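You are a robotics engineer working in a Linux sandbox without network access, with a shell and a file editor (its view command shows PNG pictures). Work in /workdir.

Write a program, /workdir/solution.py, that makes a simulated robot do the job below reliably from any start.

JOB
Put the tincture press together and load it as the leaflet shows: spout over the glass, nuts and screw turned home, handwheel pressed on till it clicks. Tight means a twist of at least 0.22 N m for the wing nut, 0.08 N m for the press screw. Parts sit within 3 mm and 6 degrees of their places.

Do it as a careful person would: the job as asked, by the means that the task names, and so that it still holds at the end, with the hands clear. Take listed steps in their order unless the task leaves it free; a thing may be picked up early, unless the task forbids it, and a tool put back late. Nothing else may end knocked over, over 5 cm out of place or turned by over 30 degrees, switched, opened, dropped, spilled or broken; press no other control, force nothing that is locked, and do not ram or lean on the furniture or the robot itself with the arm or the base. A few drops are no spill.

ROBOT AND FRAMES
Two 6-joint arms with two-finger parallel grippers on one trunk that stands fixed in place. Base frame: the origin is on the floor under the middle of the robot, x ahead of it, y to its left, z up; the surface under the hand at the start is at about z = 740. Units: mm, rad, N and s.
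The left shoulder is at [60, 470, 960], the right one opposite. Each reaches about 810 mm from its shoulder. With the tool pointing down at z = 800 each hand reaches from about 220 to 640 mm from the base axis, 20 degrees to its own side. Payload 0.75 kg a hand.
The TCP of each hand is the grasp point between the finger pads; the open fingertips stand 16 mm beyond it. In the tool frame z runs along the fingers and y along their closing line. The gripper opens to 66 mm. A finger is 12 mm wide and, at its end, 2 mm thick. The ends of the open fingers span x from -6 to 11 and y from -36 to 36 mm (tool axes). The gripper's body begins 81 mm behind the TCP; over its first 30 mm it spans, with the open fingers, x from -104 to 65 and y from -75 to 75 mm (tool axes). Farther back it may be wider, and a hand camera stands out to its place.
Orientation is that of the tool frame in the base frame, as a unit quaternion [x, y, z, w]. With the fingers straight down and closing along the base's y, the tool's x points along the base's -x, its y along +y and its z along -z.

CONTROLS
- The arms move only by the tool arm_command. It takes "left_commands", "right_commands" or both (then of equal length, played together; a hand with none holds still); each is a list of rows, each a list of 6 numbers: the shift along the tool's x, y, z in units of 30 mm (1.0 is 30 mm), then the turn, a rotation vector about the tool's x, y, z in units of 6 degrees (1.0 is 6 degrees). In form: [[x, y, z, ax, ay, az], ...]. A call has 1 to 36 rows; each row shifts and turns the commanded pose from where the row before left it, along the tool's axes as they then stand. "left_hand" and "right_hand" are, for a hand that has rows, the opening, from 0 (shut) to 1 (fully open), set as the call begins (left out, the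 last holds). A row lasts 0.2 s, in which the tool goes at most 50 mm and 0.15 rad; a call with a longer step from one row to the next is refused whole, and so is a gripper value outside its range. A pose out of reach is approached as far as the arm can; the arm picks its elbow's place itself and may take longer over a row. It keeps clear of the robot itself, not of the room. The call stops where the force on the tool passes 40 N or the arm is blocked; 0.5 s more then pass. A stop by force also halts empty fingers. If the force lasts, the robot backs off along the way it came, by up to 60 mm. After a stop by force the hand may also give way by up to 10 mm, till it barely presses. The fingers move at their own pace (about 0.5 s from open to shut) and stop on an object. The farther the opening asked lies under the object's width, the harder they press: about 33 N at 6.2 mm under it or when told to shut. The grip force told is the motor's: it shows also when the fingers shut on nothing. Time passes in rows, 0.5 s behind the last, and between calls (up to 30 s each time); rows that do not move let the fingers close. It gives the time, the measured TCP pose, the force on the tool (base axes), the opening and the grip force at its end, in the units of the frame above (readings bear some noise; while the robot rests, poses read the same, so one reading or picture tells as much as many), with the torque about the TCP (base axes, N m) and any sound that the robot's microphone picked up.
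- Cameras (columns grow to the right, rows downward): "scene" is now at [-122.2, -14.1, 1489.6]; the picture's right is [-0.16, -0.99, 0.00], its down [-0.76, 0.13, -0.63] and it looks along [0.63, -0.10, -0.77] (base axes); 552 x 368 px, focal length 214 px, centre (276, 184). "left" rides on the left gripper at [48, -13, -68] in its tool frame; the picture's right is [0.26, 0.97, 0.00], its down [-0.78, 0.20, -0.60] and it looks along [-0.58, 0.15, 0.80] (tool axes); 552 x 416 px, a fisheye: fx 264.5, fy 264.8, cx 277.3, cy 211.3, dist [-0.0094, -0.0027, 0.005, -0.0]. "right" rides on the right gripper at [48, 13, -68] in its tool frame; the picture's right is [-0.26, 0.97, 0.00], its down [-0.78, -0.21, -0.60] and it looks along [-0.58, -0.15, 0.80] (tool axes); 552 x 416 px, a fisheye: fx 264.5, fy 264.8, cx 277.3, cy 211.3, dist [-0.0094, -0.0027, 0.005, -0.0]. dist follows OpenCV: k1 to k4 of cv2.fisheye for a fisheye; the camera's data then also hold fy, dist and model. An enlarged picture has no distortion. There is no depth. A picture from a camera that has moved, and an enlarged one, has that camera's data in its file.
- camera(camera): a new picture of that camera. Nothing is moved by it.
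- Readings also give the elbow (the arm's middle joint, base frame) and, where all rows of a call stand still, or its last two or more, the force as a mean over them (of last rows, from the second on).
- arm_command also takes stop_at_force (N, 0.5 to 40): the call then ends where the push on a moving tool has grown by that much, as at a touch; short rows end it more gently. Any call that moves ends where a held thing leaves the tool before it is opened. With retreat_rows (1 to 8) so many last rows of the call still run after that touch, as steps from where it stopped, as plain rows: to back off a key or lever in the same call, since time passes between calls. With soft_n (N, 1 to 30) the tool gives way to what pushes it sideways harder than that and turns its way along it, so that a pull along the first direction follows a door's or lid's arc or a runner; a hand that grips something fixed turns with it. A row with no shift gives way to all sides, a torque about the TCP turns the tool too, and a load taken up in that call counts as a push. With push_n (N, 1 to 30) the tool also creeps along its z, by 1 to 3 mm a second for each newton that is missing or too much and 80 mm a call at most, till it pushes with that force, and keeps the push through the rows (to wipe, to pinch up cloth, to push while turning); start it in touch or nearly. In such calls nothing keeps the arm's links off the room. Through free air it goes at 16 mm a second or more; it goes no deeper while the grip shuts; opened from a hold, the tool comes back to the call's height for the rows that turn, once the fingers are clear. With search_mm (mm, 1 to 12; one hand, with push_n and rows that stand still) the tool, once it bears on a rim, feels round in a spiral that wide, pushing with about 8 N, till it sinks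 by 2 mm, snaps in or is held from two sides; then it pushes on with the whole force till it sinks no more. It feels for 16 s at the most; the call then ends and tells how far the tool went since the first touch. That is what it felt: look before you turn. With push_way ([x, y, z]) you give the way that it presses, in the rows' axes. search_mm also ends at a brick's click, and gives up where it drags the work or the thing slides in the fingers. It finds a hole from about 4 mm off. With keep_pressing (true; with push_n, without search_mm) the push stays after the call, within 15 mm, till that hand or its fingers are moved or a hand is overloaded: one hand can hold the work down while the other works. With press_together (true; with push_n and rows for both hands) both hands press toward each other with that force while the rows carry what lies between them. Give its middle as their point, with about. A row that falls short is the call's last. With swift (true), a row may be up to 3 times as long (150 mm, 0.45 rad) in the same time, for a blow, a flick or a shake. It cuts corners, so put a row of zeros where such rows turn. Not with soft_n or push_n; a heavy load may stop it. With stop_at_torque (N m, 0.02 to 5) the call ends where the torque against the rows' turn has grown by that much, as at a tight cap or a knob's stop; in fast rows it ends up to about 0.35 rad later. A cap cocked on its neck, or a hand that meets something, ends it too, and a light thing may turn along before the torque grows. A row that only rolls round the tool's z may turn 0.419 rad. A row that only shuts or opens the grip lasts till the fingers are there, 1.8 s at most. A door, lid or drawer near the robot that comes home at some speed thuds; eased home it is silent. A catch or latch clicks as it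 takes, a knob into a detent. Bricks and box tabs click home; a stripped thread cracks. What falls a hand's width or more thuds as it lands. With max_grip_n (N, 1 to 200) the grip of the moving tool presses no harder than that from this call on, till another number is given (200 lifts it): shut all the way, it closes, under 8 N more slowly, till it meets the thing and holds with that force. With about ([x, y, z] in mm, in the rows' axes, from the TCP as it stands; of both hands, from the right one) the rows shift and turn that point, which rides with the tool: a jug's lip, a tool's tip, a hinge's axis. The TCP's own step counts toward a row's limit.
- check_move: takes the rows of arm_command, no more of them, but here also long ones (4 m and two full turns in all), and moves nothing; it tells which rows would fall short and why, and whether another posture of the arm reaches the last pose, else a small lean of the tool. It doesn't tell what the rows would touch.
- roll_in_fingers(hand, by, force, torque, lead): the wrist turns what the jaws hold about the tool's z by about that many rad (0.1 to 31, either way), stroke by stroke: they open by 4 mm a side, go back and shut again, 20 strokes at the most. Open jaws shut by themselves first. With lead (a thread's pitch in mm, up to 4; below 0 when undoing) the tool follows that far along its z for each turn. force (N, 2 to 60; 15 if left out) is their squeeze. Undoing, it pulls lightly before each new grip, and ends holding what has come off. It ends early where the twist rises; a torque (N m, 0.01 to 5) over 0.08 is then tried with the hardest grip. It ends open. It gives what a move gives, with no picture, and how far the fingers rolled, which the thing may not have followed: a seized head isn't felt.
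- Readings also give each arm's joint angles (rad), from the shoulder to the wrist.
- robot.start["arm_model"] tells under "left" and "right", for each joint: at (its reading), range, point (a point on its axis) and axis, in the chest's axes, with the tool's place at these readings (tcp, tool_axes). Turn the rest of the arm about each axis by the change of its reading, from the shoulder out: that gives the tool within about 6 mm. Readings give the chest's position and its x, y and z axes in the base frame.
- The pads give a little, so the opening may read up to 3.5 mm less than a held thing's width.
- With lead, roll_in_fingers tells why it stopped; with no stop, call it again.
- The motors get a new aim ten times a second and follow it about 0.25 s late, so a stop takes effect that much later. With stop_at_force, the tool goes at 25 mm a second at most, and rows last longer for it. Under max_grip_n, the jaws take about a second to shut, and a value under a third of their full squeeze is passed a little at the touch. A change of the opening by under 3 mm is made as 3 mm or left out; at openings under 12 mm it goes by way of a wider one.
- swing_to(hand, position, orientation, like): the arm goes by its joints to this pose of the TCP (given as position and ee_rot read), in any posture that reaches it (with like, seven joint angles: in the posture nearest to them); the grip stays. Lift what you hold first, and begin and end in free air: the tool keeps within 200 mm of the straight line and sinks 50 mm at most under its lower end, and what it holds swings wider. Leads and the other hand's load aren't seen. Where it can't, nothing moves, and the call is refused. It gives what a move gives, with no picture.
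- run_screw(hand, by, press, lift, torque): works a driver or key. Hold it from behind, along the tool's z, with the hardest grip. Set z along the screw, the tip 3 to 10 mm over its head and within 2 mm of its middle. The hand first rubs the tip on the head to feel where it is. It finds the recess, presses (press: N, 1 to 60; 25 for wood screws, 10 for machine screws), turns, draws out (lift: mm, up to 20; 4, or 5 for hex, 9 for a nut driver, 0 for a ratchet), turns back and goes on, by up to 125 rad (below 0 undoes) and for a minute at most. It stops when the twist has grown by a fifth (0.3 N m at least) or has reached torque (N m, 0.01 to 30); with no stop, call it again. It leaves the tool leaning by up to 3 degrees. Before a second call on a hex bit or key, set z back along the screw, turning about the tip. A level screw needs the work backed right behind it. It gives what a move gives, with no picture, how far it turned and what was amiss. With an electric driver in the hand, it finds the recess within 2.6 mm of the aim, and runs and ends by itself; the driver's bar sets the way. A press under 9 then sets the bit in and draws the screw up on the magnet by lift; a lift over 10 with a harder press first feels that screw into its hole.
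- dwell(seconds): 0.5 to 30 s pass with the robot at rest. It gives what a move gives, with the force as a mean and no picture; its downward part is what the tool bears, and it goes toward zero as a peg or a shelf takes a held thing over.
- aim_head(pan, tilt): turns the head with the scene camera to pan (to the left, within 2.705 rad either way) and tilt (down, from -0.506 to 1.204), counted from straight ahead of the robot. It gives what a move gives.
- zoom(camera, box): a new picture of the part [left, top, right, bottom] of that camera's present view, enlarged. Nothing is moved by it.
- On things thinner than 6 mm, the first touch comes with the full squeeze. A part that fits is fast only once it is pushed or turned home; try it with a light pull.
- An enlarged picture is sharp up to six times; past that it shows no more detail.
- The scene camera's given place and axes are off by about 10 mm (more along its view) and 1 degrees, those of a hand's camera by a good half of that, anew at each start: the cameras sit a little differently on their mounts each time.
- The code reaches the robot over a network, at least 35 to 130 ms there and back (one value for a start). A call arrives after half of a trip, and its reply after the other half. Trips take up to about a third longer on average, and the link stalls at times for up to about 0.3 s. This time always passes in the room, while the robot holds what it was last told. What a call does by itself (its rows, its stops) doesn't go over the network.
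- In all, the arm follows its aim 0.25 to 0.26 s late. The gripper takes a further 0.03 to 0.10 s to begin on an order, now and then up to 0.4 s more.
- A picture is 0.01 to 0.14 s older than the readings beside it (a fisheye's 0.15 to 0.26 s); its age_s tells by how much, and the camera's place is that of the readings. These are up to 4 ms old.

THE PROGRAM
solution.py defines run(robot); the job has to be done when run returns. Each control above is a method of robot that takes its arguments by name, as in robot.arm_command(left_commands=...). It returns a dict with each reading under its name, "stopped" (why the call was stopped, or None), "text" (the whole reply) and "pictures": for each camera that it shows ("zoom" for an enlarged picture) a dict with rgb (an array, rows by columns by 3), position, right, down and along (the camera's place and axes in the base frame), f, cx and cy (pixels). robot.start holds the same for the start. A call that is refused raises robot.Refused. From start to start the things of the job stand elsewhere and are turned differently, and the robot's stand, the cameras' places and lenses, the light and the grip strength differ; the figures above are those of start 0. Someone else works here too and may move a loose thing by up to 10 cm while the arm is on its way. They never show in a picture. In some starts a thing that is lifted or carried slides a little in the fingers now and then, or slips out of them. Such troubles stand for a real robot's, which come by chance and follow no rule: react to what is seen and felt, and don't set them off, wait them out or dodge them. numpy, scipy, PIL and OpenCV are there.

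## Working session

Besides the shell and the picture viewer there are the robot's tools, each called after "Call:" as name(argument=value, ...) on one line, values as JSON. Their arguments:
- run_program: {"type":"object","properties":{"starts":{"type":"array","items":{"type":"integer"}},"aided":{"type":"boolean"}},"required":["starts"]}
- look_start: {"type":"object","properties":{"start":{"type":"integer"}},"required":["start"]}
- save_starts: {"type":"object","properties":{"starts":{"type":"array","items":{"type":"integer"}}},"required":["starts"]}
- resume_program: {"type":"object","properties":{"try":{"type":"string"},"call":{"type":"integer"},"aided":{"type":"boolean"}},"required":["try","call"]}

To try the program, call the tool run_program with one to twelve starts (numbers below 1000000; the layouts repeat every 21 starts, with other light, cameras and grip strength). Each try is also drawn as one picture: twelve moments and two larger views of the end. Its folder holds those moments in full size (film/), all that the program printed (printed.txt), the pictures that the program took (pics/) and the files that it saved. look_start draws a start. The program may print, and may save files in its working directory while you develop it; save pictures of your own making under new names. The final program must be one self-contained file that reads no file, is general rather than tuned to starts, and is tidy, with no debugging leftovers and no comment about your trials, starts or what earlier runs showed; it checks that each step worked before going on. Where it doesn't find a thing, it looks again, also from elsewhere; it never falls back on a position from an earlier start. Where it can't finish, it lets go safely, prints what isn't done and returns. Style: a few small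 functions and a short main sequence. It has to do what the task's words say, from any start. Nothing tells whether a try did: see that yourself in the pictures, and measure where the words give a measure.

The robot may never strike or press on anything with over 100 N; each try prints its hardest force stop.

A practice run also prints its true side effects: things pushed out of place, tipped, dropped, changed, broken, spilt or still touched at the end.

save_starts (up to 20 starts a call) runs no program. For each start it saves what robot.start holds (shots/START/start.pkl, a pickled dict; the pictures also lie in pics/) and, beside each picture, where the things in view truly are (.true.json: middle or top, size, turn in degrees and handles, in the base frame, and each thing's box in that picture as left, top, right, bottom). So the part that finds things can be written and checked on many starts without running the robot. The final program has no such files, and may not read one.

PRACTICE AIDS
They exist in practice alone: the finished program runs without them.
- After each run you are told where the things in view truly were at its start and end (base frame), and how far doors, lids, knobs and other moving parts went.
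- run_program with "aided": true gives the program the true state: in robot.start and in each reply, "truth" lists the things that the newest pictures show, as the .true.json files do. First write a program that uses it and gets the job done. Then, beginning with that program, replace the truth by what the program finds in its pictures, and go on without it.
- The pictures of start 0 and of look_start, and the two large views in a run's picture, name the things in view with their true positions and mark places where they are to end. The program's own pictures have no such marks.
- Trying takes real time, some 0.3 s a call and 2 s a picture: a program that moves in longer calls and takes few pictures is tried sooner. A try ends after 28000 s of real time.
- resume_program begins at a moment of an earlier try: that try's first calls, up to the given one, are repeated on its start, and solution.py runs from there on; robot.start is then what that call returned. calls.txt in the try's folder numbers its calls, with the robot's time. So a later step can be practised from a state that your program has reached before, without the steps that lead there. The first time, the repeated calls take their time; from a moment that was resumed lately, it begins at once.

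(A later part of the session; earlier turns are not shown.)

```bash
cd /workdir; cat src/9_handling.py; cat dev/fv.py
```

```text
# ---------------------------------------------------------------- picking and placing

HOVER, RELAY = 45, 25      # the height to look from; the cost of setting a part down on the way
IN_HAND = np.array([2.5, 0.7, 2.5, 0.025, 0.06, 0.02])


def efforts(arm, grasps, places, terrain, rise=HOVER + 5):
    """The cost of holding a part at each of the places by each of the grasps; infinite where the arm cannot."""
    tools = places[:, None] @ np.array([grasp.tool for grasp in grasps])
    openings = np.broadcast_to([grasp.opening for grasp in grasps], tools.shape[:2])
    tilt, costs = PI - lean(tools), np.full(tools.shape[:2], np.inf)
    q, above = arm.inverse(tools), arm.inverse(pose(z=rise) @ tools)
    able = (tilt < 0.95) & arm.allows(q, 0.07) & arm.allows(above, 0.03) & (abs(q - above).max(-1) < 1)
    costs[able] = (12 * tilt[able] + 25 * np.maximum(1.0 - above[able, 2], 0) + 20 * np.maximum(0.65 - q[able, 4], 0)
                   + 4 * ~arm.allows(q[able], 0.18) + arm.misgivings(tools[able])
                   + terrain.crowding(arm, q[able], openings[able]))
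    hidden = np.maximum(-arm.side * inv(np.array([grasp.tool for grasp in grasps]))[:, 1, 3], 0)     # behind a finger
    costs += np.minimum(hidden / 7, 7) + [grasp.risk if grasp.firm else 8 for grasp in grasps]
    slant = lean(places)[:, None]
    return costs + np.where(slant < 1, 30 * slant**2, 150 * abs(tools[..., 2, 1]))


def free_spots(shape, room, count):
    """Poses on the table in which a shape can be set down, by a map of the room that there is round each place."""
    x, y = (RANDOM.permutation(np.argwhere(room > 30))[:20 * count] * CELL + MAP_CORNER).T
    spots = pose(x, y, TABLE, RANDOM.uniform(-PI, PI, len(x))) @ RANDOM.choice(shape.rests + shape.leans, len(x))
    return spots[room[cells(place(spots, shape.cloud))].min(1) > 20][:count]


def plan_carry(bench, part, goals, firm, later=0, limit=np.inf):
    """The first carry on the cheapest way to one of the goals, each of which may cost something later.

    Gives the arm, the grasp, the place and whether that is a goal.
    """
    shape, terrain = part.shape, bench.terrain(part)
    shared = np.hypot(MAP_X - 60, abs(MAP_Y) + 470) < 720
    near = np.hypot(MAP_X - part.pose[0, 3], MAP_Y - part.pose[1, 3]) < 200
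    places = np.concatenate([[part.pose], goals])
    costs = np.array([efforts(arm, shape.grasps, places, terrain) for arm in bench.arms])
    costs[:, 1:, [firm and not grasp.firm for grasp in shape.grasps]] = np.inf
    for relays in range(3):
        is_goal = np.arange(1, len(places)) <= len(goals)
        to_go = np.full(len(is_goal), np.inf)
        to_go[is_goal] = later
        for _ in range(3):
            holding = (costs[:, 1:] + to_go[:, None]).min(1, keepdims=True)
            to_go = np.where(is_goal, to_go, (costs[:, 1:] + holding).min((0, 2)) + RELAY)
        far = norm((places[1:] - part.pose)[:, :3, 3], axis=1)
        total = costs[:, :1] + costs[:, 1:] + to_go[:, None] + np.outer(far, [grasp.toll for grasp in shape.grasps])
        if total.min() - np.min(later) < (35, 100, np.inf)[relays] or relays == 2 or shape is SCREW:
            break
        count = 14000 * 3**relays // len(shape.grasps)
        spots = np.concatenate([free_spots(shape, terrain.free * shared, count),
                                free_spots(shape, terrain.free * near, count // 2)])
        places = np.concatenate([places, spots])
        costs = np.hstack([costs, [efforts(arm, shape.grasps, spots, terrain) for arm in bench.arms]])
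    if total.min() >= limit:
        raise OutOfReach(f"no hand can take the {shape.name} there")
    a, n, g = np.unravel_index(total.argmin(), total.shape)
    note("plan", shape.name, bench.arms[a].name, part.pose[:2, 3], "goal" if is_goal[n] else "", places[n + 1][:3, 3], "cost %.0f+%.0f+%.0f" % (costs[a, 0, g], costs[a, n + 1, g], to_go[n]), "tilt %.2f" % (PI - lean(part.pose @ shape.grasps[g].tool)))
    return bench.arms[a], shape.grasps[g], places[n + 1], is_goal[n]


class Hold:
    """A part in a hand."""

    def __init__(self, arm, part, grasp):
        self.arm, self.part, self.grasp, self.shape, self.origin = arm, part, grasp, part.shape, part.pose
        found = inv(arm.tool) @ part.pose
        self.in_tool = pose(y=-(found @ grasp.tool)[1, 3]) @ found      # the fingers centre it

    @property
    def pose(self):
        return self.arm.tool @ self.in_tool

    @property
    def load(self):
        return place(self.in_tool, self.shape.cloud)

    def see(self):
        """Measure how the part sits between the fingers; whether it was found there."""
        view, pads = self.arm.look(self.shape, self.pose), self.arm.tool @ pose(z=8)
        rigid = self.shape is not BUNDLE    # the bundle hangs upright, and its outline is too rough to tell more
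        T, support = fit(view, self.shape, self.pose, IN_HAND * np.repeat([1, rigid], 3), axes=pads)
        to_beat = support + 0.1 * (support > 0.55)
        for swing in (0, -0.3, 0.3, -0.6, 0.6) if rigid and support < 0.8 else ():
            swung = pads @ pose(pitch=swing) @ inv(pads) @ self.pose
            other, share = fit(view, self.shape, swung, 3 * IN_HAND, axes=pads)
            merit = share - norm(((inv(other) - inv(self.pose)) @ pads)[:3, 3]) / 100
            if merit > to_beat:
                T, support, to_beat = other, share, merit
        note("hand", self.shape.name, "%.2f" % support, "gap", self.arm.gap, untwist(inv(view.tool) @ T @ self.grasp.tool) * DEG)
        if support >= self.shape.support - 0.1:
            self.in_tool = inv(view.tool) @ T
        return support >= self.shape.support - 0.1 or not rigid

    def efforts(self, places, terrain):
        as_held = Grasp(inv(self.in_tool), self.grasp.width, self.grasp.opening)
        return efforts(self.arm, [as_held], places, terrain)[:, 0]

    def check(self, bench, goal):
        """Make sure that the part is held, and not so askew that the hand cannot take it to the goal."""
        if not (-6 < self.arm.gap - self.grasp.width < 3 and self.see()):
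            raise Setback(f"the {self.shape.name} is not in the hand as it should be")
        if apart(self.in_tool @ self.grasp.tool, np.eye(4)) > 9 and self.efforts(goal[None], bench.terrain())[0] > 60:
            raise Setback(f"the {self.shape.name} has slid in the hand")


def approach(bench, arm, part, grasp):
    """Bring the open fingers round a part, aiming by the camera. They do not follow the roll of a lying nut."""
    def aim():
        return part.shape.middle(part.pose) @ from_middle if rolls else part.pose @ grasp.tool

    rolls = part.shape is NUT and lean(part.pose) > 1
    from_middle = inv(part.shape.middle(part.pose)) @ part.pose @ grasp.tool
    if abs(arm.gap - grasp.opening) > 3:
        arm.grip(grasp.opening)
    bench.travel(arm, pose(z=HOVER) @ aim())
    locate(bench, arm, part)
    for _ in range(3):
        tips = place(aim(), FINGER_POINTS)[:, 2].min()
        arm.settle(pose(z=np.clip(part.corners[:, 2].max() + 6 - tips, 10, HOVER)) @ aim(), 1.3)
        if locate(bench, arm, part) < 1.5:
            break
    arm.glide(aim())
    note("at", untwist(inv(aim()) @ arm.tool) * DEG, arm.force)
    if arm.stopped or arm.tool[2, 3] - arm.planned[2, 3] + arm.force[2] > 15:
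        raise Setback(f"the fingers did not get round the {part.shape.name}")


def pick(bench, arm, part, grasp):
    approach(bench, arm, part, grasp)
    for _ in range(3):
        arm.grip(0, grasp.squeeze)
        if arm.gap < grasp.width + 3:
            break
        arm.glide(pose(z=1.5) @ arm.planned)    # a gentle grip does not shut while the fingertips rub on the table
    bench.hold, part.lost, part.mounted = Hold(arm, part, grasp), True, False
    arm.glide(pose(z=HOVER) @ arm.planned, 10)


def release(arm, opening, rise=HOVER):
    """Take the strain off the arm, open the fingers and lift them."""
    arm.glide(arm.tool)
    arm.grip(opening)
    arm.glide(pose(z=rise) @ arm.planned)


def let_go(bench):
    hold, bench.hold = bench.hold, None
    bench.put(hold.part, hold.pose)
    release(hold.arm, hold.grasp.opening)


def lower(hold, goal, entry, drop=0):
    """Take the tool down to a goal in stages, feeling for the way in where the part stands on an edge."""
    def height():
        return arm.tool[2, 3] - goal[2, 3]

    arm, meant, in_vain = hold.arm, goal[:2, 3], 0
    for _ in range(int(entry - drop) // 10 + 3):
        depth = max(height() - 11, drop - 2.5)
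        arm.glide(pose(z=depth) @ goal, 5)
        reached = height()
        note("depth", depth.__round__(1), (arm.tool - goal)[:3, 3], arm.force)
        if reached > max(depth + 3.5, drop + 2.6) and hold.shape is not BUNDLE:
            arm.push(6, search_mm=5)
            note("search", (arm.tool - goal)[:3, 3], arm.force, arm.reply["text"].split("first touch")[-1][:22])
            in_vain += height() > max(reached - 3, drop + 4.5)
            goal = pose(*np.clip((arm.tool - goal)[:2, 3], -3.5, 3.5)) @ goal
        if norm(arm.tool[:2, 3] - meant) > 8 or in_vain == 2:
            break
        if height() < drop + 4.5 and depth < drop:
            return
    raise Setback(f"the {hold.shape.name} does not go down")


def set_down(bench, spot):
    """Stand the held part on the table, or the screw in its holder."""
    hold, entry = bench.hold, 32 * (bench.hold.shape is SCREW)
    bench.travel(hold.arm, pose(z=entry + 25) @ spot @ inv(hold.in_tool))
    hold.see()
    if entry:
        with suppress(Setback):
            locate(bench, hold.arm, bench.holder)
            spot = pose(*(bench.holder.pose - spot)[:2, 3]) @ spot
    hold.arm.settle(pose(z=entry + 10) @ spot @ inv(hold.in_tool), 1.5)
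    if entry:
        lower(hold, spot @ inv(hold.in_tool), entry)
    else:
        hold.arm.glide(pose(z=-3.5) @ spot @ inv(hold.in_tool), 5)
    let_go(bench)
    hold.part.pose = pose(*(hold.part.pose - spot)[:2, 3]) @ spot
    locate(bench, hold.arm, hold.part, turned=hold.part is not bench.bar)


def put_aside(bench):
    """Set down what is held, at a place that suits the way it now sits in the fingers."""
    hold, terrain = bench.hold, bench.terrain()
    spots = np.concatenate([[hold.origin], free_spots(hold.shape, terrain.free, 1500 * (hold.shape is not SCREW))])
    costs = hold.efforts(spots, terrain) + norm((spots - hold.origin)[:, :3, 3], axis=1) / 30 + 10 * (lean(spots) > 1)
    set_down(bench, spots[costs.argmin()])


def fetch(bench, part, goals, firm, later=0, limit=np.inf):
    """Get the part into a hand that can hold it at one of the goals; gives that goal."""
    for relays in range(6):
        arm, grasp, spot, is_goal = plan_carry(bench, part, goals, firm, later, np.inf if relays else limit)
        pick(bench, arm, part, grasp)
        bench.hold.check(bench, spot)
        if is_goal:
            return spot
        set_down(bench, spot)
    raise Setback(f"the {part.shape.name} does not get to its place")


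def align(bench, seat, height):
    """Hold the part just over its seat, by what the camera shows of both; gives the tool's pose at the seat."""
    def over(z):
        return bench.base.pose @ pose(z=z) @ seat @ inv(hold.in_tool)

    hold = bench.hold
    bench.travel(hold.arm, over(height + 14))
    for turn in range(4):
        hold.check(bench, bench.base.pose @ pose(z=hold.part.drop) @ seat)
        locate(bench, hold.arm, bench.base)
        note("off", untwist(inv(bench.base.pose @ pose(z=height) @ seat) @ hold.pose) * DEG)
        if turn and apart(hold.arm.tool, over(height)) < 1.3:
            break
        hold.arm.settle(over(height))
    return over(0)


def sits(bench, part, slack=0):
    """Whether the part is on its seat, or at most `slack` above it."""
    off = inv(bench.base.pose @ part.seat) @ part.pose
    turns = 0 if part.pitch else part.shape.turns
    turn = abs(np.angle(np.exp(1j * heading(off) * turns))) / max(turns, 1)
    errors = np.array([norm(part.shape.middle(off)[:2, 3]), max(off[2, 3] - slack, -off[2, 3] - 4), lean(off), turn])
    note("SITS", part.shape.name, errors * [1, 1, 57.3, 57.3], off[2, 3].round(1))
    return np.all(errors < np.array([3.5, 2.7, min(2.2 / part.shape.radius, 0.09), 0.065]))


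def seated(bench, part, slack=0):
    """Like `sits`, but a part on the press that seems to be off is measured again from elsewhere."""
    if part.mounted and not sits(bench, part, slack):
        bench.shun()
        find(bench, part)
    return sits(bench, part, slack)


def put_on(bench, part):
    """Take a part to the press and lower it onto its seat."""
    make_room(bench, part, [], bench.base.pose)
    goal = fetch(bench, part, bench.base.pose @ pose(z=part.drop) @ part.seats, True)
    arm, seat = bench.hold.arm, pose(z=-part.drop) @ inv(bench.base.pose) @ goal
    checkpoint(bench, part.shape.name + " held")
    lower(bench.hold, align(bench, seat, part.entry + 4), part.entry, part.drop)
    let_go(bench)
    part.pose, part.mounted = bench.base.pose @ seat if part.shape is BUNDLE else part.pose, True
    locate(bench, arm, bench.base)
    locate(bench, arm, part)


# fv.py run from to [step] : pictures of a run without logs
import sys,glob,os,json,numpy as np,cv2
from PIL import Image
run,a,b=sys.argv[1],int(sys.argv[2]),int(sys.argv[3]); H=int(os.environ.get('H',230)); C=int(os.environ.get('C',7)); R='/workdir/runs/'+run
times={int(l.split()[0]):l.split()[1] for l in open(R+'/calls.txt')}
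fs=sorted(glob.glob(R+'/pics/*.png'),key=lambda f:int(os.path.basename(f).split('_')[0]))[3:]
calls=[int(l.split()[0]) for l in open(R+'/calls.txt') if l.split()[-1] in('zoom','camera')]
ims=[]
for c,f in zip(calls,fs):
    if a<=c<=b:
        im=(255*(np.array(Image.open(f).convert('RGB'))/255)**.8).astype(np.uint8); j=json.load(open(f[:-4]+'.json'))
        im=im[:,(im.shape[1]-im.shape[0])//2:][:,:im.shape[0]]; im=cv2.resize(im,(H,H),interpolation=cv2.INTER_AREA)
        cv2.putText(im,'%d %ss'%(c,times[c]),(3,14),0,.45,(255,255,0),1); cv2.putText(im,'%d %d %d'%tuple(j['position']),(3,H-5),0,.42,(255,255,0),1); ims.append(im)
ims=ims[::int(sys.argv[4]) if len(sys.argv)>4 else 1]; ims+=[ims[0]*0]*(-len(ims)%C)
Image.fromarray(np.vstack([np.hstack(ims[k:k+C]) for k in range(0,len(ims),C)])).save('/workdir/pics/%s.png'%os.environ.get('O','a')); print(len(calls),len(fs),len(ims))
```

```bash
cd /workdir/dev; O=a H=330 C=5 python3 fv.py 054_start292 255 292; O=b python3 fv.py 054_start303 795 997;  sed -n 262,290p ../runs/054_start292/calls.txt; ls ../runs/054_start292 ../runs/054_start292/film; cat ../runs/054_start303/printed.txt
```

```text
247 247 15
274 274 21
262 792.9 s camera
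263 796.9 s arm_command
264 800.9 s arm_command
265 801.0 s camera
266 806.2 s arm_command
267 806.4 s camera
268 812.4 s arm_command
269 812.5 s camera
270 833.8 s arm_command
271 833.9 s zoom
272 836.5 s arm_command
273 836.6 s zoom
274 838.7 s arm_command
275 840.1 s arm_command
276 842.7 s arm_command
277 842.9 s zoom
278 846.5 s arm_command
279 847.7 s arm_command
280 849.1 s arm_command
281 850.6 s arm_command
282 852.8 s arm_command
283 854.4 s arm_command
284 859.1 s arm_command
285 859.2 s zoom
286 864.7 s arm_command
287 864.8 s camera
288 870.7 s arm_command
289 870.8 s camera
290 875.8 s arm_command
../runs/054_start292:
calls.txt
film
film.png
pics
printed.txt
solution.py

../runs/054_start292/film:
00_0s.png
01_58s.png
02_104s.png
03_187s.png
04_309s.png
05_437s.png
06_701s.png
07_981s.png
08_1283s.png
09_1503s.png
10_1757s.png
11_1958s.png
Stopped: no hand can take the wing nut there. Not mounted: wing nut, press screw, handwheel
```

View /workdir/pics/a.png

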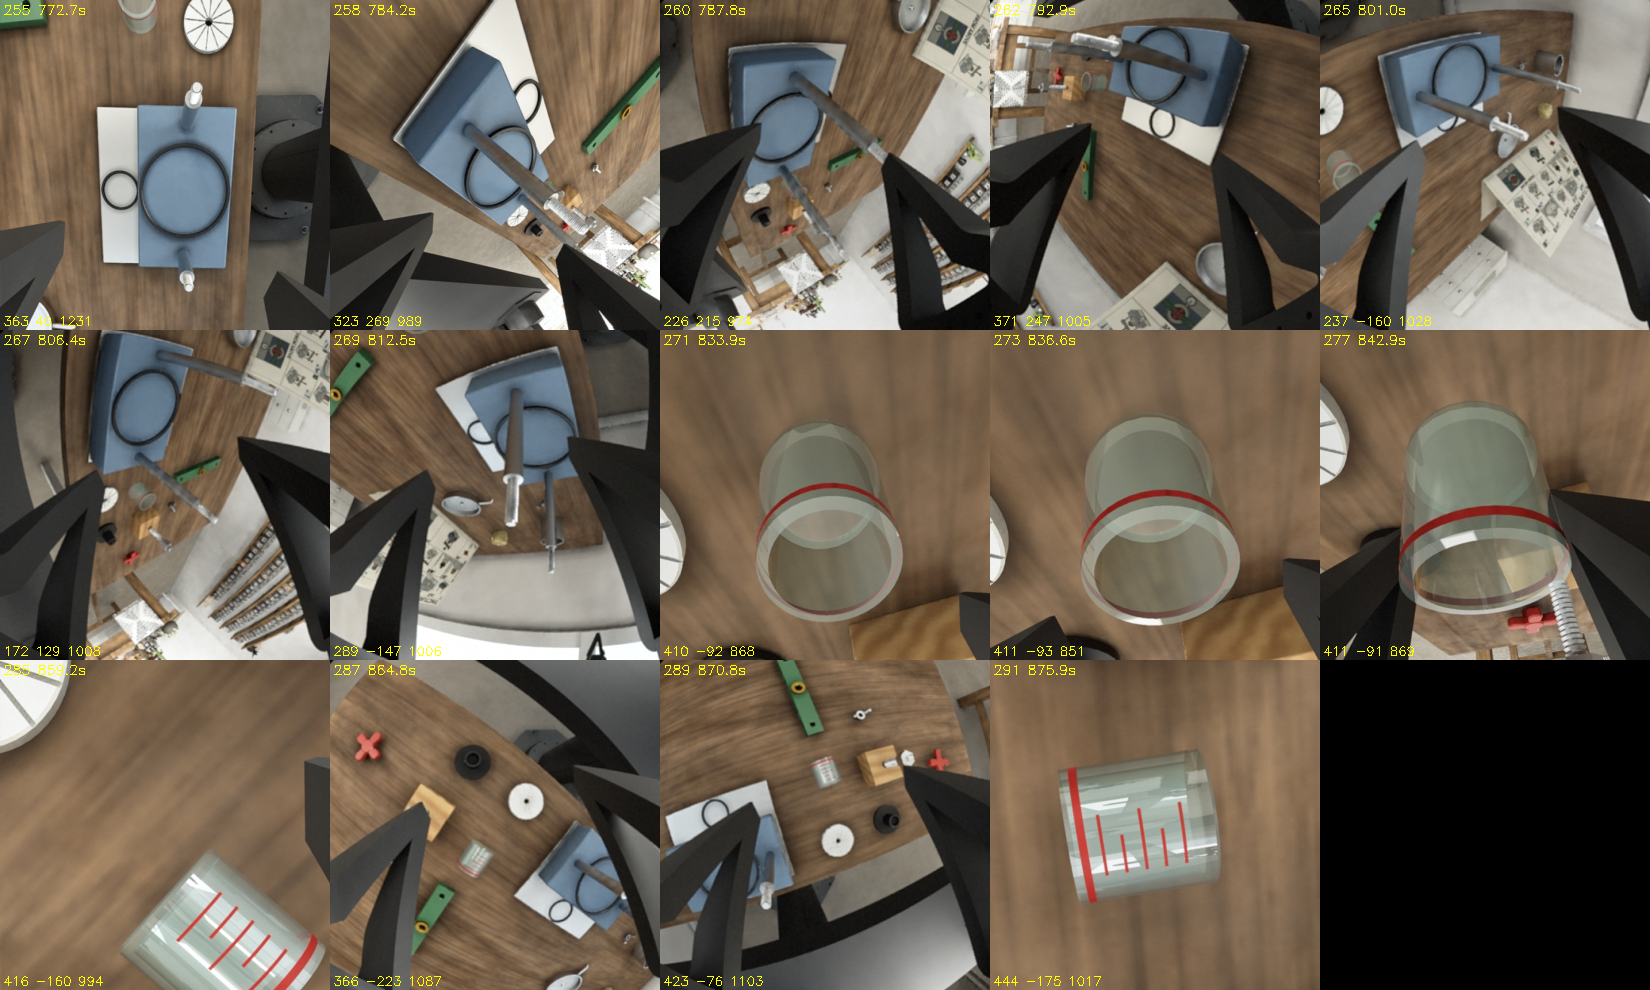

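View /workdir/pics/b.png

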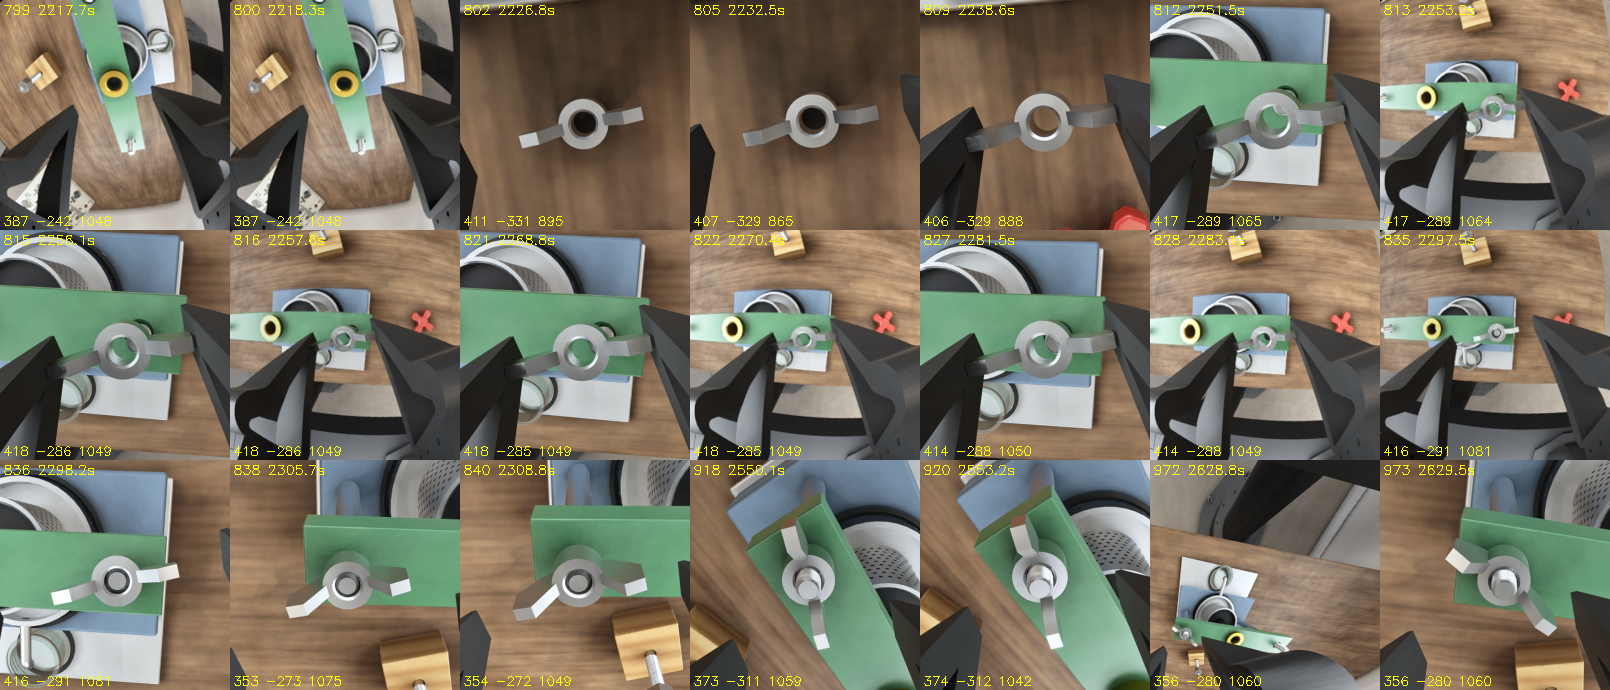

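```bash
cd /workdir; cat src/9z_main.py src/9r_clearing.py; cat runs/054_start292/printed.txt; sed -n 1,200p src/2_arm.py
```

```text
# ---------------------------------------------------------------- the job

TRIES = 10
SETBACKS = (Setback, ValueError)    # a search that is left with nothing to choose from raises the second


def mount(bench, part):
    """Put one part on the press and make it fast, from whatever state it is in."""
    if part is bench.wheel and not part.mounted:
        read_square(bench)
        for arm in bench.arms:
            arm.heard_snap = False
    slack = part.drop + 3 if part.pitch or part is bench.wheel else 0
    if not seated(bench, part, slack):
        put_on(bench, part)
        if not seated(bench, part, slack):
            raise Setback(f"the {part.shape.name} did not go into its place")
    part.mounted = True
    checkpoint(bench, part.shape.name + " on")
    if part.pitch:
        turn_home(bench, part)
    if part is bench.wheel:
        press_home(bench, part)
    if slack and not seated(bench, part):
        raise Setback(f"the {part.shape.name} is not home")
    part.pose = bench.base.pose @ pose(*part.seat[:3, 3], heading(inv(bench.base.pose) @ part.pose))


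def free_hands(bench):
    """Put back what is still held, and lift the open fingers off whatever they are at."""
    for _ in range(3):
        if bench.hold and bench.hold.arm.gap > max(bench.hold.grasp.width - 15, 1.5):
            with suppress(*SETBACKS):
                put_aside(bench)
    if bench.hold:
        hold, bench.hold = bench.hold, None
        hold.part.pose = pose(*(hold.pose - hold.origin)[:2, 3]) @ hold.origin
    for arm in bench.arms:
        if arm.tool[2, 3] < TABLE + 270:
            release(arm, arm.gap + 8, 50)
        arm.grip(WIDEST)


def persist(bench, step, *arguments):
    """Do a step; after a setback, free the hands, find what is lost and try again."""
    for attempt in range(TRIES):
        try:
            if attempt:
                free_hands(bench)
            if step is not survey:
                find_lost(bench)
            return step(bench, *arguments)
        except SETBACKS:
            note("SETBACK", __import__("sys").exc_info()[1], "" if isinstance(__import__("sys").exc_info()[1], Setback) else __import__("traceback").format_exc())
            bench.shun()
            if attempt == TRIES - 1:
                raise


def run(robot):
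    bench = Bench(robot)
    to_mount = list(bench.parts)
    try:
        persist(bench, survey)
        checkpoint(bench, "surveyed")
        persist(bench, bring_base_near)
        while to_mount:
            checkpoint(bench, "step%d" % (13 - len(to_mount)))
            persist(bench, mount, to_mount[0])
            to_mount.pop(0)
    except Exception as trouble:
        note(__import__("traceback").format_exc())
        print(f"Stopped: {trouble}. Not mounted:", ", ".join(part.shape.name for part in to_mount))
        with suppress(*SETBACKS):
            free_hands(bench)
    for arm in bench.arms:
        with suppress(*SETBACKS):
            bench.park(arm)
# ---------------------------------------------------------------- making room

def ease(bench, shape, T, terrain):
    """The cost of the easiest grasp of a shape at T."""
    return min(efforts(arm, shape.grasps, T[None], terrain).min() for arm in bench.arms)


def outlook(bench, part, press, places=None):
    """The cost of taking a part, from where it lies or from each of the places, straight to the press at a pose."""
    before = bench.parts[:bench.parts.index(part)]
    things = [(BASE, press)] + [(other.shape, press @ other.seat) for other in before]
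    things += [(other.shape, other.pose) for other in (bench.holder, bench.screw) if other not in before + [part]]
    terrain, firm = Terrain(things, bench.beyond), [grasp for grasp in part.shape.grasps if grasp.firm]
    starts, goals = part.pose[None] if places is None else places, press @ pose(z=part.drop) @ part.seats
    costs = np.min([efforts(arm, firm, starts, terrain) + efforts(arm, firm, goals, terrain).min(0)
                    for arm in bench.arms], (0, 2))
    return costs[0] if places is None else costs


def drag(bench, arm, part, grasp, shift, safe=lambda ahead: True):
    """Slide a part over the table. The arm gives under the load, so its aim leads by what it has fallen behind."""
    approach(bench, arm, part, grasp)
    arm.grip(0)
    note("post", arm.gap)
    start, way = arm.tool[:2, 3], unit(shift)
    for _ in range(int(norm(shift) / 20) + 6):
        gone = (arm.tool[:2, 3] - start) @ way
        ahead = start + way * min(gone + 24, norm(shift)) - arm.tool[:2, 3]
        note("pull", gone.round(), "off", np.cross([*way, 0], [*(arm.tool[:2, 3] - start), 0])[2].round(), (arm.tool - arm.planned)[:3, 3], arm.force)
        if not safe(ahead) or gone > norm(shift) - 4 or arm.stopped:
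            break
        arm.glide(pose(*ahead) @ arm.planned, 8)
    note("slid", gone.round(), "of", norm(shift).round(), arm.gap, arm.force, (arm.tool - arm.planned)[:3, 3], arm.reply["stopped"])
    arm.stalls += bool(arm.stopped)
    release(arm, grasp.opening)


def set_aside(bench, part, keep_off, press, staying=np.inf):
    """Move a part, if that can be done and pays, to a free place from which it will be easy to take to the press."""
    room = Terrain(bench.things(part) + keep_off, bench.beyond).free - 8
    spots = free_spots(part.shape, room, 30000 // len(part.shape.grasps))
    spots = spots[lean(spots) < 1]
    if len(spots):
        later = np.minimum(outlook(bench, part, press, pose(*spots[:, :2, 3].T, TABLE, heading(spots))), 100)
        better = later + RELAY < staying
        with suppress(OutOfReach):
            if better.any():
                set_down(bench, fetch(bench, part, spots[better], False, later[better], staying + 40))


def shift_holder(bench, part, keep_off):
    """Draw the holder aside by its screw, no farther than it may end from its place, to let a hand get at a part."""
    holder, screw = bench.holder, bench.screw
    others = bench.things(part, holder, screw)
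    room = Terrain(bench.things(holder, screw) + keep_off, bench.beyond).free

    def cost(move):
        beside = [(HOLDER, move @ holder.pose), (SCREW, move @ screw.pose)]
        return (ease(bench, part.shape, part.pose, Terrain(others + beside, bench.beyond))
                + ease(bench, SCREW, move @ screw.pose, Terrain(others + beside[:1], bench.beyond))
                + 10 * max(8 - room[cells(place(move @ holder.pose, HOLDER.cloud))].min(), 0))

    far, way = mesh((20, 36), around(12))
    move = min(pose(*-bench.holder_shift) @ pose(far * np.cos(way), far * np.sin(way)), key=cost)
    note("plan holder", move[:2, 3], cost(move), cost(np.eye(4)))
    if cost(move) < cost(np.eye(4)) - 10:
        arm, grasp, end, _ = plan_carry(bench, screw, [move @ screw.pose], True)
        drag(bench, arm, screw, grasp, move[:2, 3])
        bench.put(screw, end)
        bench.holder_shift += move[:2, 3]
        bench.put(holder, move @ holder.pose)
        locate(bench, arm, holder)
        locate(bench, arm, screw)


def draw_near(bench, bar):
    """Slide and turn the crossbar by its bushing, which is too low to carry it by, till a hand can take it across."""
    terrain, pinches = bench.terrain(bar), grasps(0, 24, ANY_WAY, 16.3, 24, 40, (0.2, 0.35, 0.5, 0.65))
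    far, way, turn = mesh((0, 20, 45, 80, 120), around(16), (0, -0.25, 0.25, -0.5, 0.5, -0.75, 0.75))
    moves = np.array([far * np.cos(way), far * np.sin(way), 0 * far, turn])
    paths = bar.pose @ pose(*moves[..., None] * np.linspace(0, 1, 5))
    room = Terrain(bench.things(bar), bench.beyond - 55).free[cells(place(paths, BAR.cloud))].min(-1)
    later = np.min([efforts(arm, BAR.grasps, paths[:, -1], terrain) for arm in bench.arms], (0, 2))
    later = np.where(room.min(1) >= min(room[0, 0], 10), later + far / 20 + 8 * abs(turn), np.inf)
    best = np.r_[0, np.argsort(later)[:80]]
    stages = paths[best].swapaxes(0, 1)
    costs = np.max([[efforts(arm, pinches, stage, terrain) for arm in bench.arms] for stage in stages], 0)
    costs = costs / 2 + later[best, None]
    a, n, g = np.unravel_index(costs.argmin(), costs.shape)
    arm, end = bench.arms[a], paths[best[n], -1]
    note("plan draw", arm.name, bar.pose[:2, 3], end[:2, 3], "turn %.2f cost %.0f later %.0f now %.0f" % (turn[best[n]], costs.min(), later[best[n]], later[0]))
    if costs.min() < later[0]:
        approach(bench, arm, bar, pinches[g])
        arm.grip(0)
        if abs(arm.gap - pinches[g].width) > 6:
            raise Setback("the fingers have missed the crossbar's bushing")
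        arm.glide(pose(z=2) @ end @ pinches[g].tool, 6)
        bench.put(bar, end)
        release(arm, pinches[g].opening)
        locate(bench, arm, bar)


def empty_pan(bench, pan, keep_off, press):
    """Take out whatever has come to lie in the pan."""
    for other in bench.parts:
        if other is not pan and norm((other.pose - pan.pose)[:2, 3]) < 46:
            other.pose = pose(z=pan.pose[2, 3] + 3 - other.corners[:, 2].min()) @ other.pose
            set_aside(bench, other, keep_off, press)


def make_room(bench, part, keep_off, press):
    """Move the one thing, if there is one, that keeps the hands from a part; the crossbar may just lie too far."""
    def without(other=None):
        gone = (other, bench.holder) if other is bench.screw and part is not other else (other,)
        return ease(bench, part.shape, part.pose, bench.terrain(part, *gone))

    if part.shape is PAN and not part.mounted:
        empty_pan(bench, part, keep_off, press)
    if without() > 30 and not part.mounted:
        blocker = min((other for other in bench.parts if not other.mounted), key=without)
        if without(blocker) < without() - 12 and blocker is bench.screw:
            shift_holder(bench, part, keep_off)
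        elif without(blocker) < without() - 12:
            set_aside(bench, blocker, keep_off + [(FRAME, part.shape.middle(part.pose))], press)
        if part.shape is BAR and without() > 40:
            draw_near(bench, part)


Stopped: the glass cannot be found. Not mounted: glass, pan, disc, sleeve, bundle, plate, crossbar, wing nut, wing nut, press screw, handwheel
# ---------------------------------------------------------------- arms

UPPER_ARM, CROOK, FOREARM, HAND, FINGERTIP, WIDEST = 305.86, 0.196, 300.0, 199.75, 16.0, 66.0
LOWEST_JOINTS = np.array([-2.2, -1.5, 0.5, -1.4, 0.4, -2.95])
HIGHEST_JOINTS = np.array([2.2, 1.21, 2.95, 1.4, 2.12, 2.95])


class Arm:
    """One arm with its camera. Joints and poses are true ones: the readings plus the calibration."""

    def __init__(self, robot, name):
        self.robot, self.name, self.side = robot, name, 1 if name == "right" else -1
        self.shoulder = np.array([60, -470 * self.side, 960.0])
        self.offsets, self.mount_error = np.zeros(6), np.zeros(6)
        self.sag, self.heard_snap, self.stalls, self.misses = np.zeros(6), False, 0, []
        self.take(robot.start)
        self.restart()
        self.lens = Lens(robot.start["pictures"][name])
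        self.mount = inv(self.forward(self.read)) @ self.lens.given

    def take(self, reply):
        self.read = np.array(reply[self.name + "_joint angles"])[[0, 1, 3, 4, 5, 6]]
        self.gap = reply[self.name + "_finger_gap"]
        self.force = np.array(reply[self.name + "_force"])
        self.torque = -np.array(reply[self.name + "_torque"]) @ self.forward(self.read)[:3, 2]
        self.heard_snap |= "snap" in reply["text"]
        self.stopped = reply.get("stopped") or ("out of reach" if "out of reach" in reply["text"] else None)
        self.reply = reply

    @property
    def joints(self):
        return self.read + self.offsets

    @property
    def tool(self):
        return self.forward(self.joints)

    @property
    def camera(self):
        """The camera's pose in the tool's frame."""
        return twist(self.mount_error) @ self.mount

    def elbow(self, q):
        return (pose(*self.shoulder, self.side * q[..., 0], q[..., 1] + CROOK)
                @ pose(z=UPPER_ARM, pitch=q[..., 2] - CROOK))

    def forward(self, q):
        return (self.elbow(q) @ pose(z=FOREARM, yaw=self.side * q[..., 3], pitch=q[..., 4])
                @ pose(z=HAND, yaw=self.side * q[..., 5]))

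    def inverse(self, T):
        wrist = T[..., :3, 3] - HAND * T[..., :3, 2] - self.shoulder
        far, waist = norm(wrist, axis=-1), np.arctan2(wrist[..., 1], wrist[..., 0])
        bend = np.arccos(np.clip((far**2 - UPPER_ARM**2 - FOREARM**2) / (2 * UPPER_ARM * FOREARM), -1, 0.962))
        upper = np.arccos(wrist[..., 2] / far) - np.arctan2(FOREARM * np.sin(bend), UPPER_ARM + FOREARM * np.cos(bend))
        M = np.swapaxes(pose(yaw=waist, pitch=upper + bend), -1, -2) @ T
        return np.stack([self.side * waist, upper - CROOK, bend + CROOK,
                         self.side * np.arctan2(M[..., 1, 2], M[..., 0, 2]), lean(M),
                         self.side * np.arctan2(M[..., 2, 1], -M[..., 2, 0])], -1)

    def allows(self, q, spare=0.0):
        """Whether the joints are in their ranges and the elbow does not stick out at the robot's side."""
        read = q - self.offsets
        reach = UPPER_ARM * np.sin(q[..., 1] + CROOK) + FOREARM * np.sin(q[..., 1] + q[..., 2])
        in_range = np.all((read > LOWEST_JOINTS + spare) & (read < HIGHEST_JOINTS - spare), -1)
        return in_range & (reach > 240 * np.sin(q[..., 0]))

    def misgivings(self, tools):
        """A cost for poses like those in which something went wrong before."""
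        return sum((20 * np.exp(-(norm((tools - T)[..., :3, 3], axis=-1) / 120) ** 2
                                - (norm((tools - T)[..., :3, :3], axis=(-1, -2)) / 0.6) ** 2) for T in self.misses), 0)

    def lag(self, q, way):
        """How far the readings rest from the aim after the joints came along the given way (+1 or -1)."""
        play = np.array([5.5, 4 + 11 * np.sin(max(q[1] + CROOK, 0)), 9, 4, 4, 4]) / 1000
        return self.sag + [0, 0.003 + play[1], 0.012, 0, 0, 0] - play * way

    def restart(self):
        """Go on from where the arm is, after a move that ended on its own terms."""
        self.plan, self.way = self.read, np.zeros(6)
        self.aim = self.read - self.lag(self.read, 0)

    def learn(self, share):
        """Take in where the soft joints came to rest. What sag cannot explain is an error in the aim as reckoned."""
        sag = self.sag + share * np.clip(self.read - self.plan, -0.03, 0.03)
        self.sag = np.clip(sag, -0.008, 0.008)
        self.aim = self.aim + sag - self.sag

    @property
    def planned(self):
        return self.forward(self.plan + self.offsets)

    def rows(self, path, step=15, turn=0.13, reversal=0.002):
        """Rows of [shift, turn] that lead gently through the joint angles and take up the joints' play."""
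        path, aims = np.vstack([self.plan, path - self.offsets]), [self.aim]
        for here, there in zip(path, path[1:]):
            self.way = np.clip(self.way + (there - here) / reversal, -1, 1)
            aims += [here - self.lag(here, self.way), there - self.lag(there, self.way)]
        aims = resample(np.array(aims), np.arange(len(aims)), np.linspace(0, len(aims) - 1, 8 * len(aims) - 7))
        moves = steps(self.forward(aims))
        cost = np.r_[0, np.cumsum(np.maximum(norm(moves[:, :3], axis=1) / step, norm(moves[:, 3:], axis=1) / turn))]
        ramp = np.arange(int(cost[-1] * 1.05) + 3)
        pace = np.minimum(np.minimum(ramp + 1, ramp[::-1] + 0.5), 2)
        aims = resample(aims, cost, np.r_[0, np.cumsum(pace)] / pace.sum() * cost[-1])
        self.plan, self.aim = path[-1], aims[-1]
        poses = self.forward(aims)
        poses[:, :3, 3] = poses[:, :3, 3].round(1)      # as the controller rounds each row
        return np.vstack([steps(poses), np.zeros(6)])

    def roll(self, angle, pace=0.4):
        """Rows that turn the last joint alone; clockwise, looking along the fingers, is positive."""
        count = int(abs(angle) / pace) + 1
        self.plan, self.aim = (q + [0, 0, 0, 0, 0, self.side * angle] for q in (self.plan, self.aim))
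        return np.vstack([np.tile([0, 0, 0, 0, 0, angle / count], (count, 1)), np.zeros(6)])

    def send(self, rows, opening=None, **options):
        """Play the rows; whether they ran to their end."""
        scaled = (rows / np.repeat([30, np.radians(6)], 3)).tolist()
        if opening is not None:
            options[self.name + "_hand"] = float(np.clip(opening / WIDEST, 0, 1))
        for first in range(0, len(scaled), 36):
            try:
                self.take(self.robot.arm_command(**{self.name + "_commands": scaled[first:first + 36]}, **options))
            except self.robot.Refused as refusal:
                self.restart()
                raise Setback(f"a move of the {self.name} arm was refused: {refusal}") from None
            if self.stopped or "push_n" in options:
                self.restart()
                return not self.stopped
        return True

    def fly(self, rows):
        """Play rows that are meant to meet nothing."""
        if not self.send(rows):
            raise Setback(f"the {self.name} arm was stopped: {self.stopped}")

    def glide(self, goal, step=15):
        """Go along a straight line, into touch if need be."""
        here = self.planned
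        move = untwist(inv(here) @ goal)
        count = int(max(norm(move[:3]) / 15, norm(move[3:]) / 0.15)) + 1
        path = self.inverse(here @ twist(np.outer(np.arange(1, count + 1) / count, move)))
        return self.send(self.rows(self.within_limits(path, self.plan), step, reversal=0.005))

    def within_limits(self, path, first):
        path = np.unwrap(np.vstack([first, path]), axis=0)[1:]
        return np.clip(path, LOWEST_JOINTS + self.offsets, HIGHEST_JOINTS + self.offsets)

    def settle(self, goal, within=1.0):
        """Come down to a pose in free air, each joint from one side, until the readings agree with it."""
        end, above = self.inverse(np.array([goal, pose(z=7) @ goal]))
        if not self.allows(end, -0.02) or abs(end - self.joints).max() > 1:
            raise Setback(f"the {self.name} arm is at the end of its reach")
        run_up = np.where(above > end, 1, -1) * np.clip(abs(above - end), 0.004, 0.06)
        for share in (0.8, 0.5, 0.3, 0):
            self.fly(np.vstack([self.rows(end + run_up), self.rows(end)]))
            if apart(self.tool, goal) < within:
                break
            self.learn(share)

    def push(self, force, **options):
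        """Press straight down with a force in N."""
        self.send(np.zeros((5, 6)), push_n=force, push_way=(-self.tool[2, :3]).tolist(), **options)

    def grip(self, opening, force=200):
        return self.send(np.zeros((3, 6)), opening, max_grip_n=force)

    def clasp(self):
        """Meet a part slowly and only then squeeze it: a jolt would shake the loose parts on the press aside."""
        self.grip(0, 5)
        self.grip(0)

    def clear(self, lens, X, gap):
        """Which points of the camera's frame are in a picture and not behind a finger."""
        seen = lens.shows(lens.project(X)) & (X[:, 2] > 0.55 * norm(X, axis=1))
        for side, finger in zip((-1, 1), FINGERS):
            to_finger = pose(y=-side * gap / 2) @ self.camera
            seen &= ~finger.hides(place(to_finger, X), to_finger[:3, 3], 1.0)
        return seen

    def look(self, shape=None, T=None):
        """A picture from the hand's camera, enlarged on a shape at T if that is small enough."""
        X = place(inv(self.tool @ self.camera) @ T, shape.cloud) if shape else np.zeros((0, 3))
        pixels = self.lens.project(X[self.clear(self.lens, X, self.gap)])
        half = max(np.ptp(pixels, axis=0).max() / 2 + 28, 50) if len(pixels) else np.inf
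        if half > 150:
            return View(self, self.robot.camera(camera=self.name)["pictures"][self.name])
        middle = np.clip((pixels.min(0) + pixels.max(0)) / 2, half, self.lens.size - half)
        box = np.r_[middle - half, middle + half].tolist()
        return View(self, self.robot.zoom(camera=self.name, box=box)["pictures"]["zoom"])


def steps(poses):
    return untwist(inv(poses[:-1]) @ poses[1:])


def resample(path, marks, wanted):
    return np.stack([np.interp(wanted, marks, column) for column in path.T], -1)
```

```bash
cd /workdir/dev; O=a H=160 C=11 python3 fv.py 054_start303 40 420; O=b H=160 C=11 python3 fv.py 054_start303 421 795
```

```text
274 274 121
274 274 132
```

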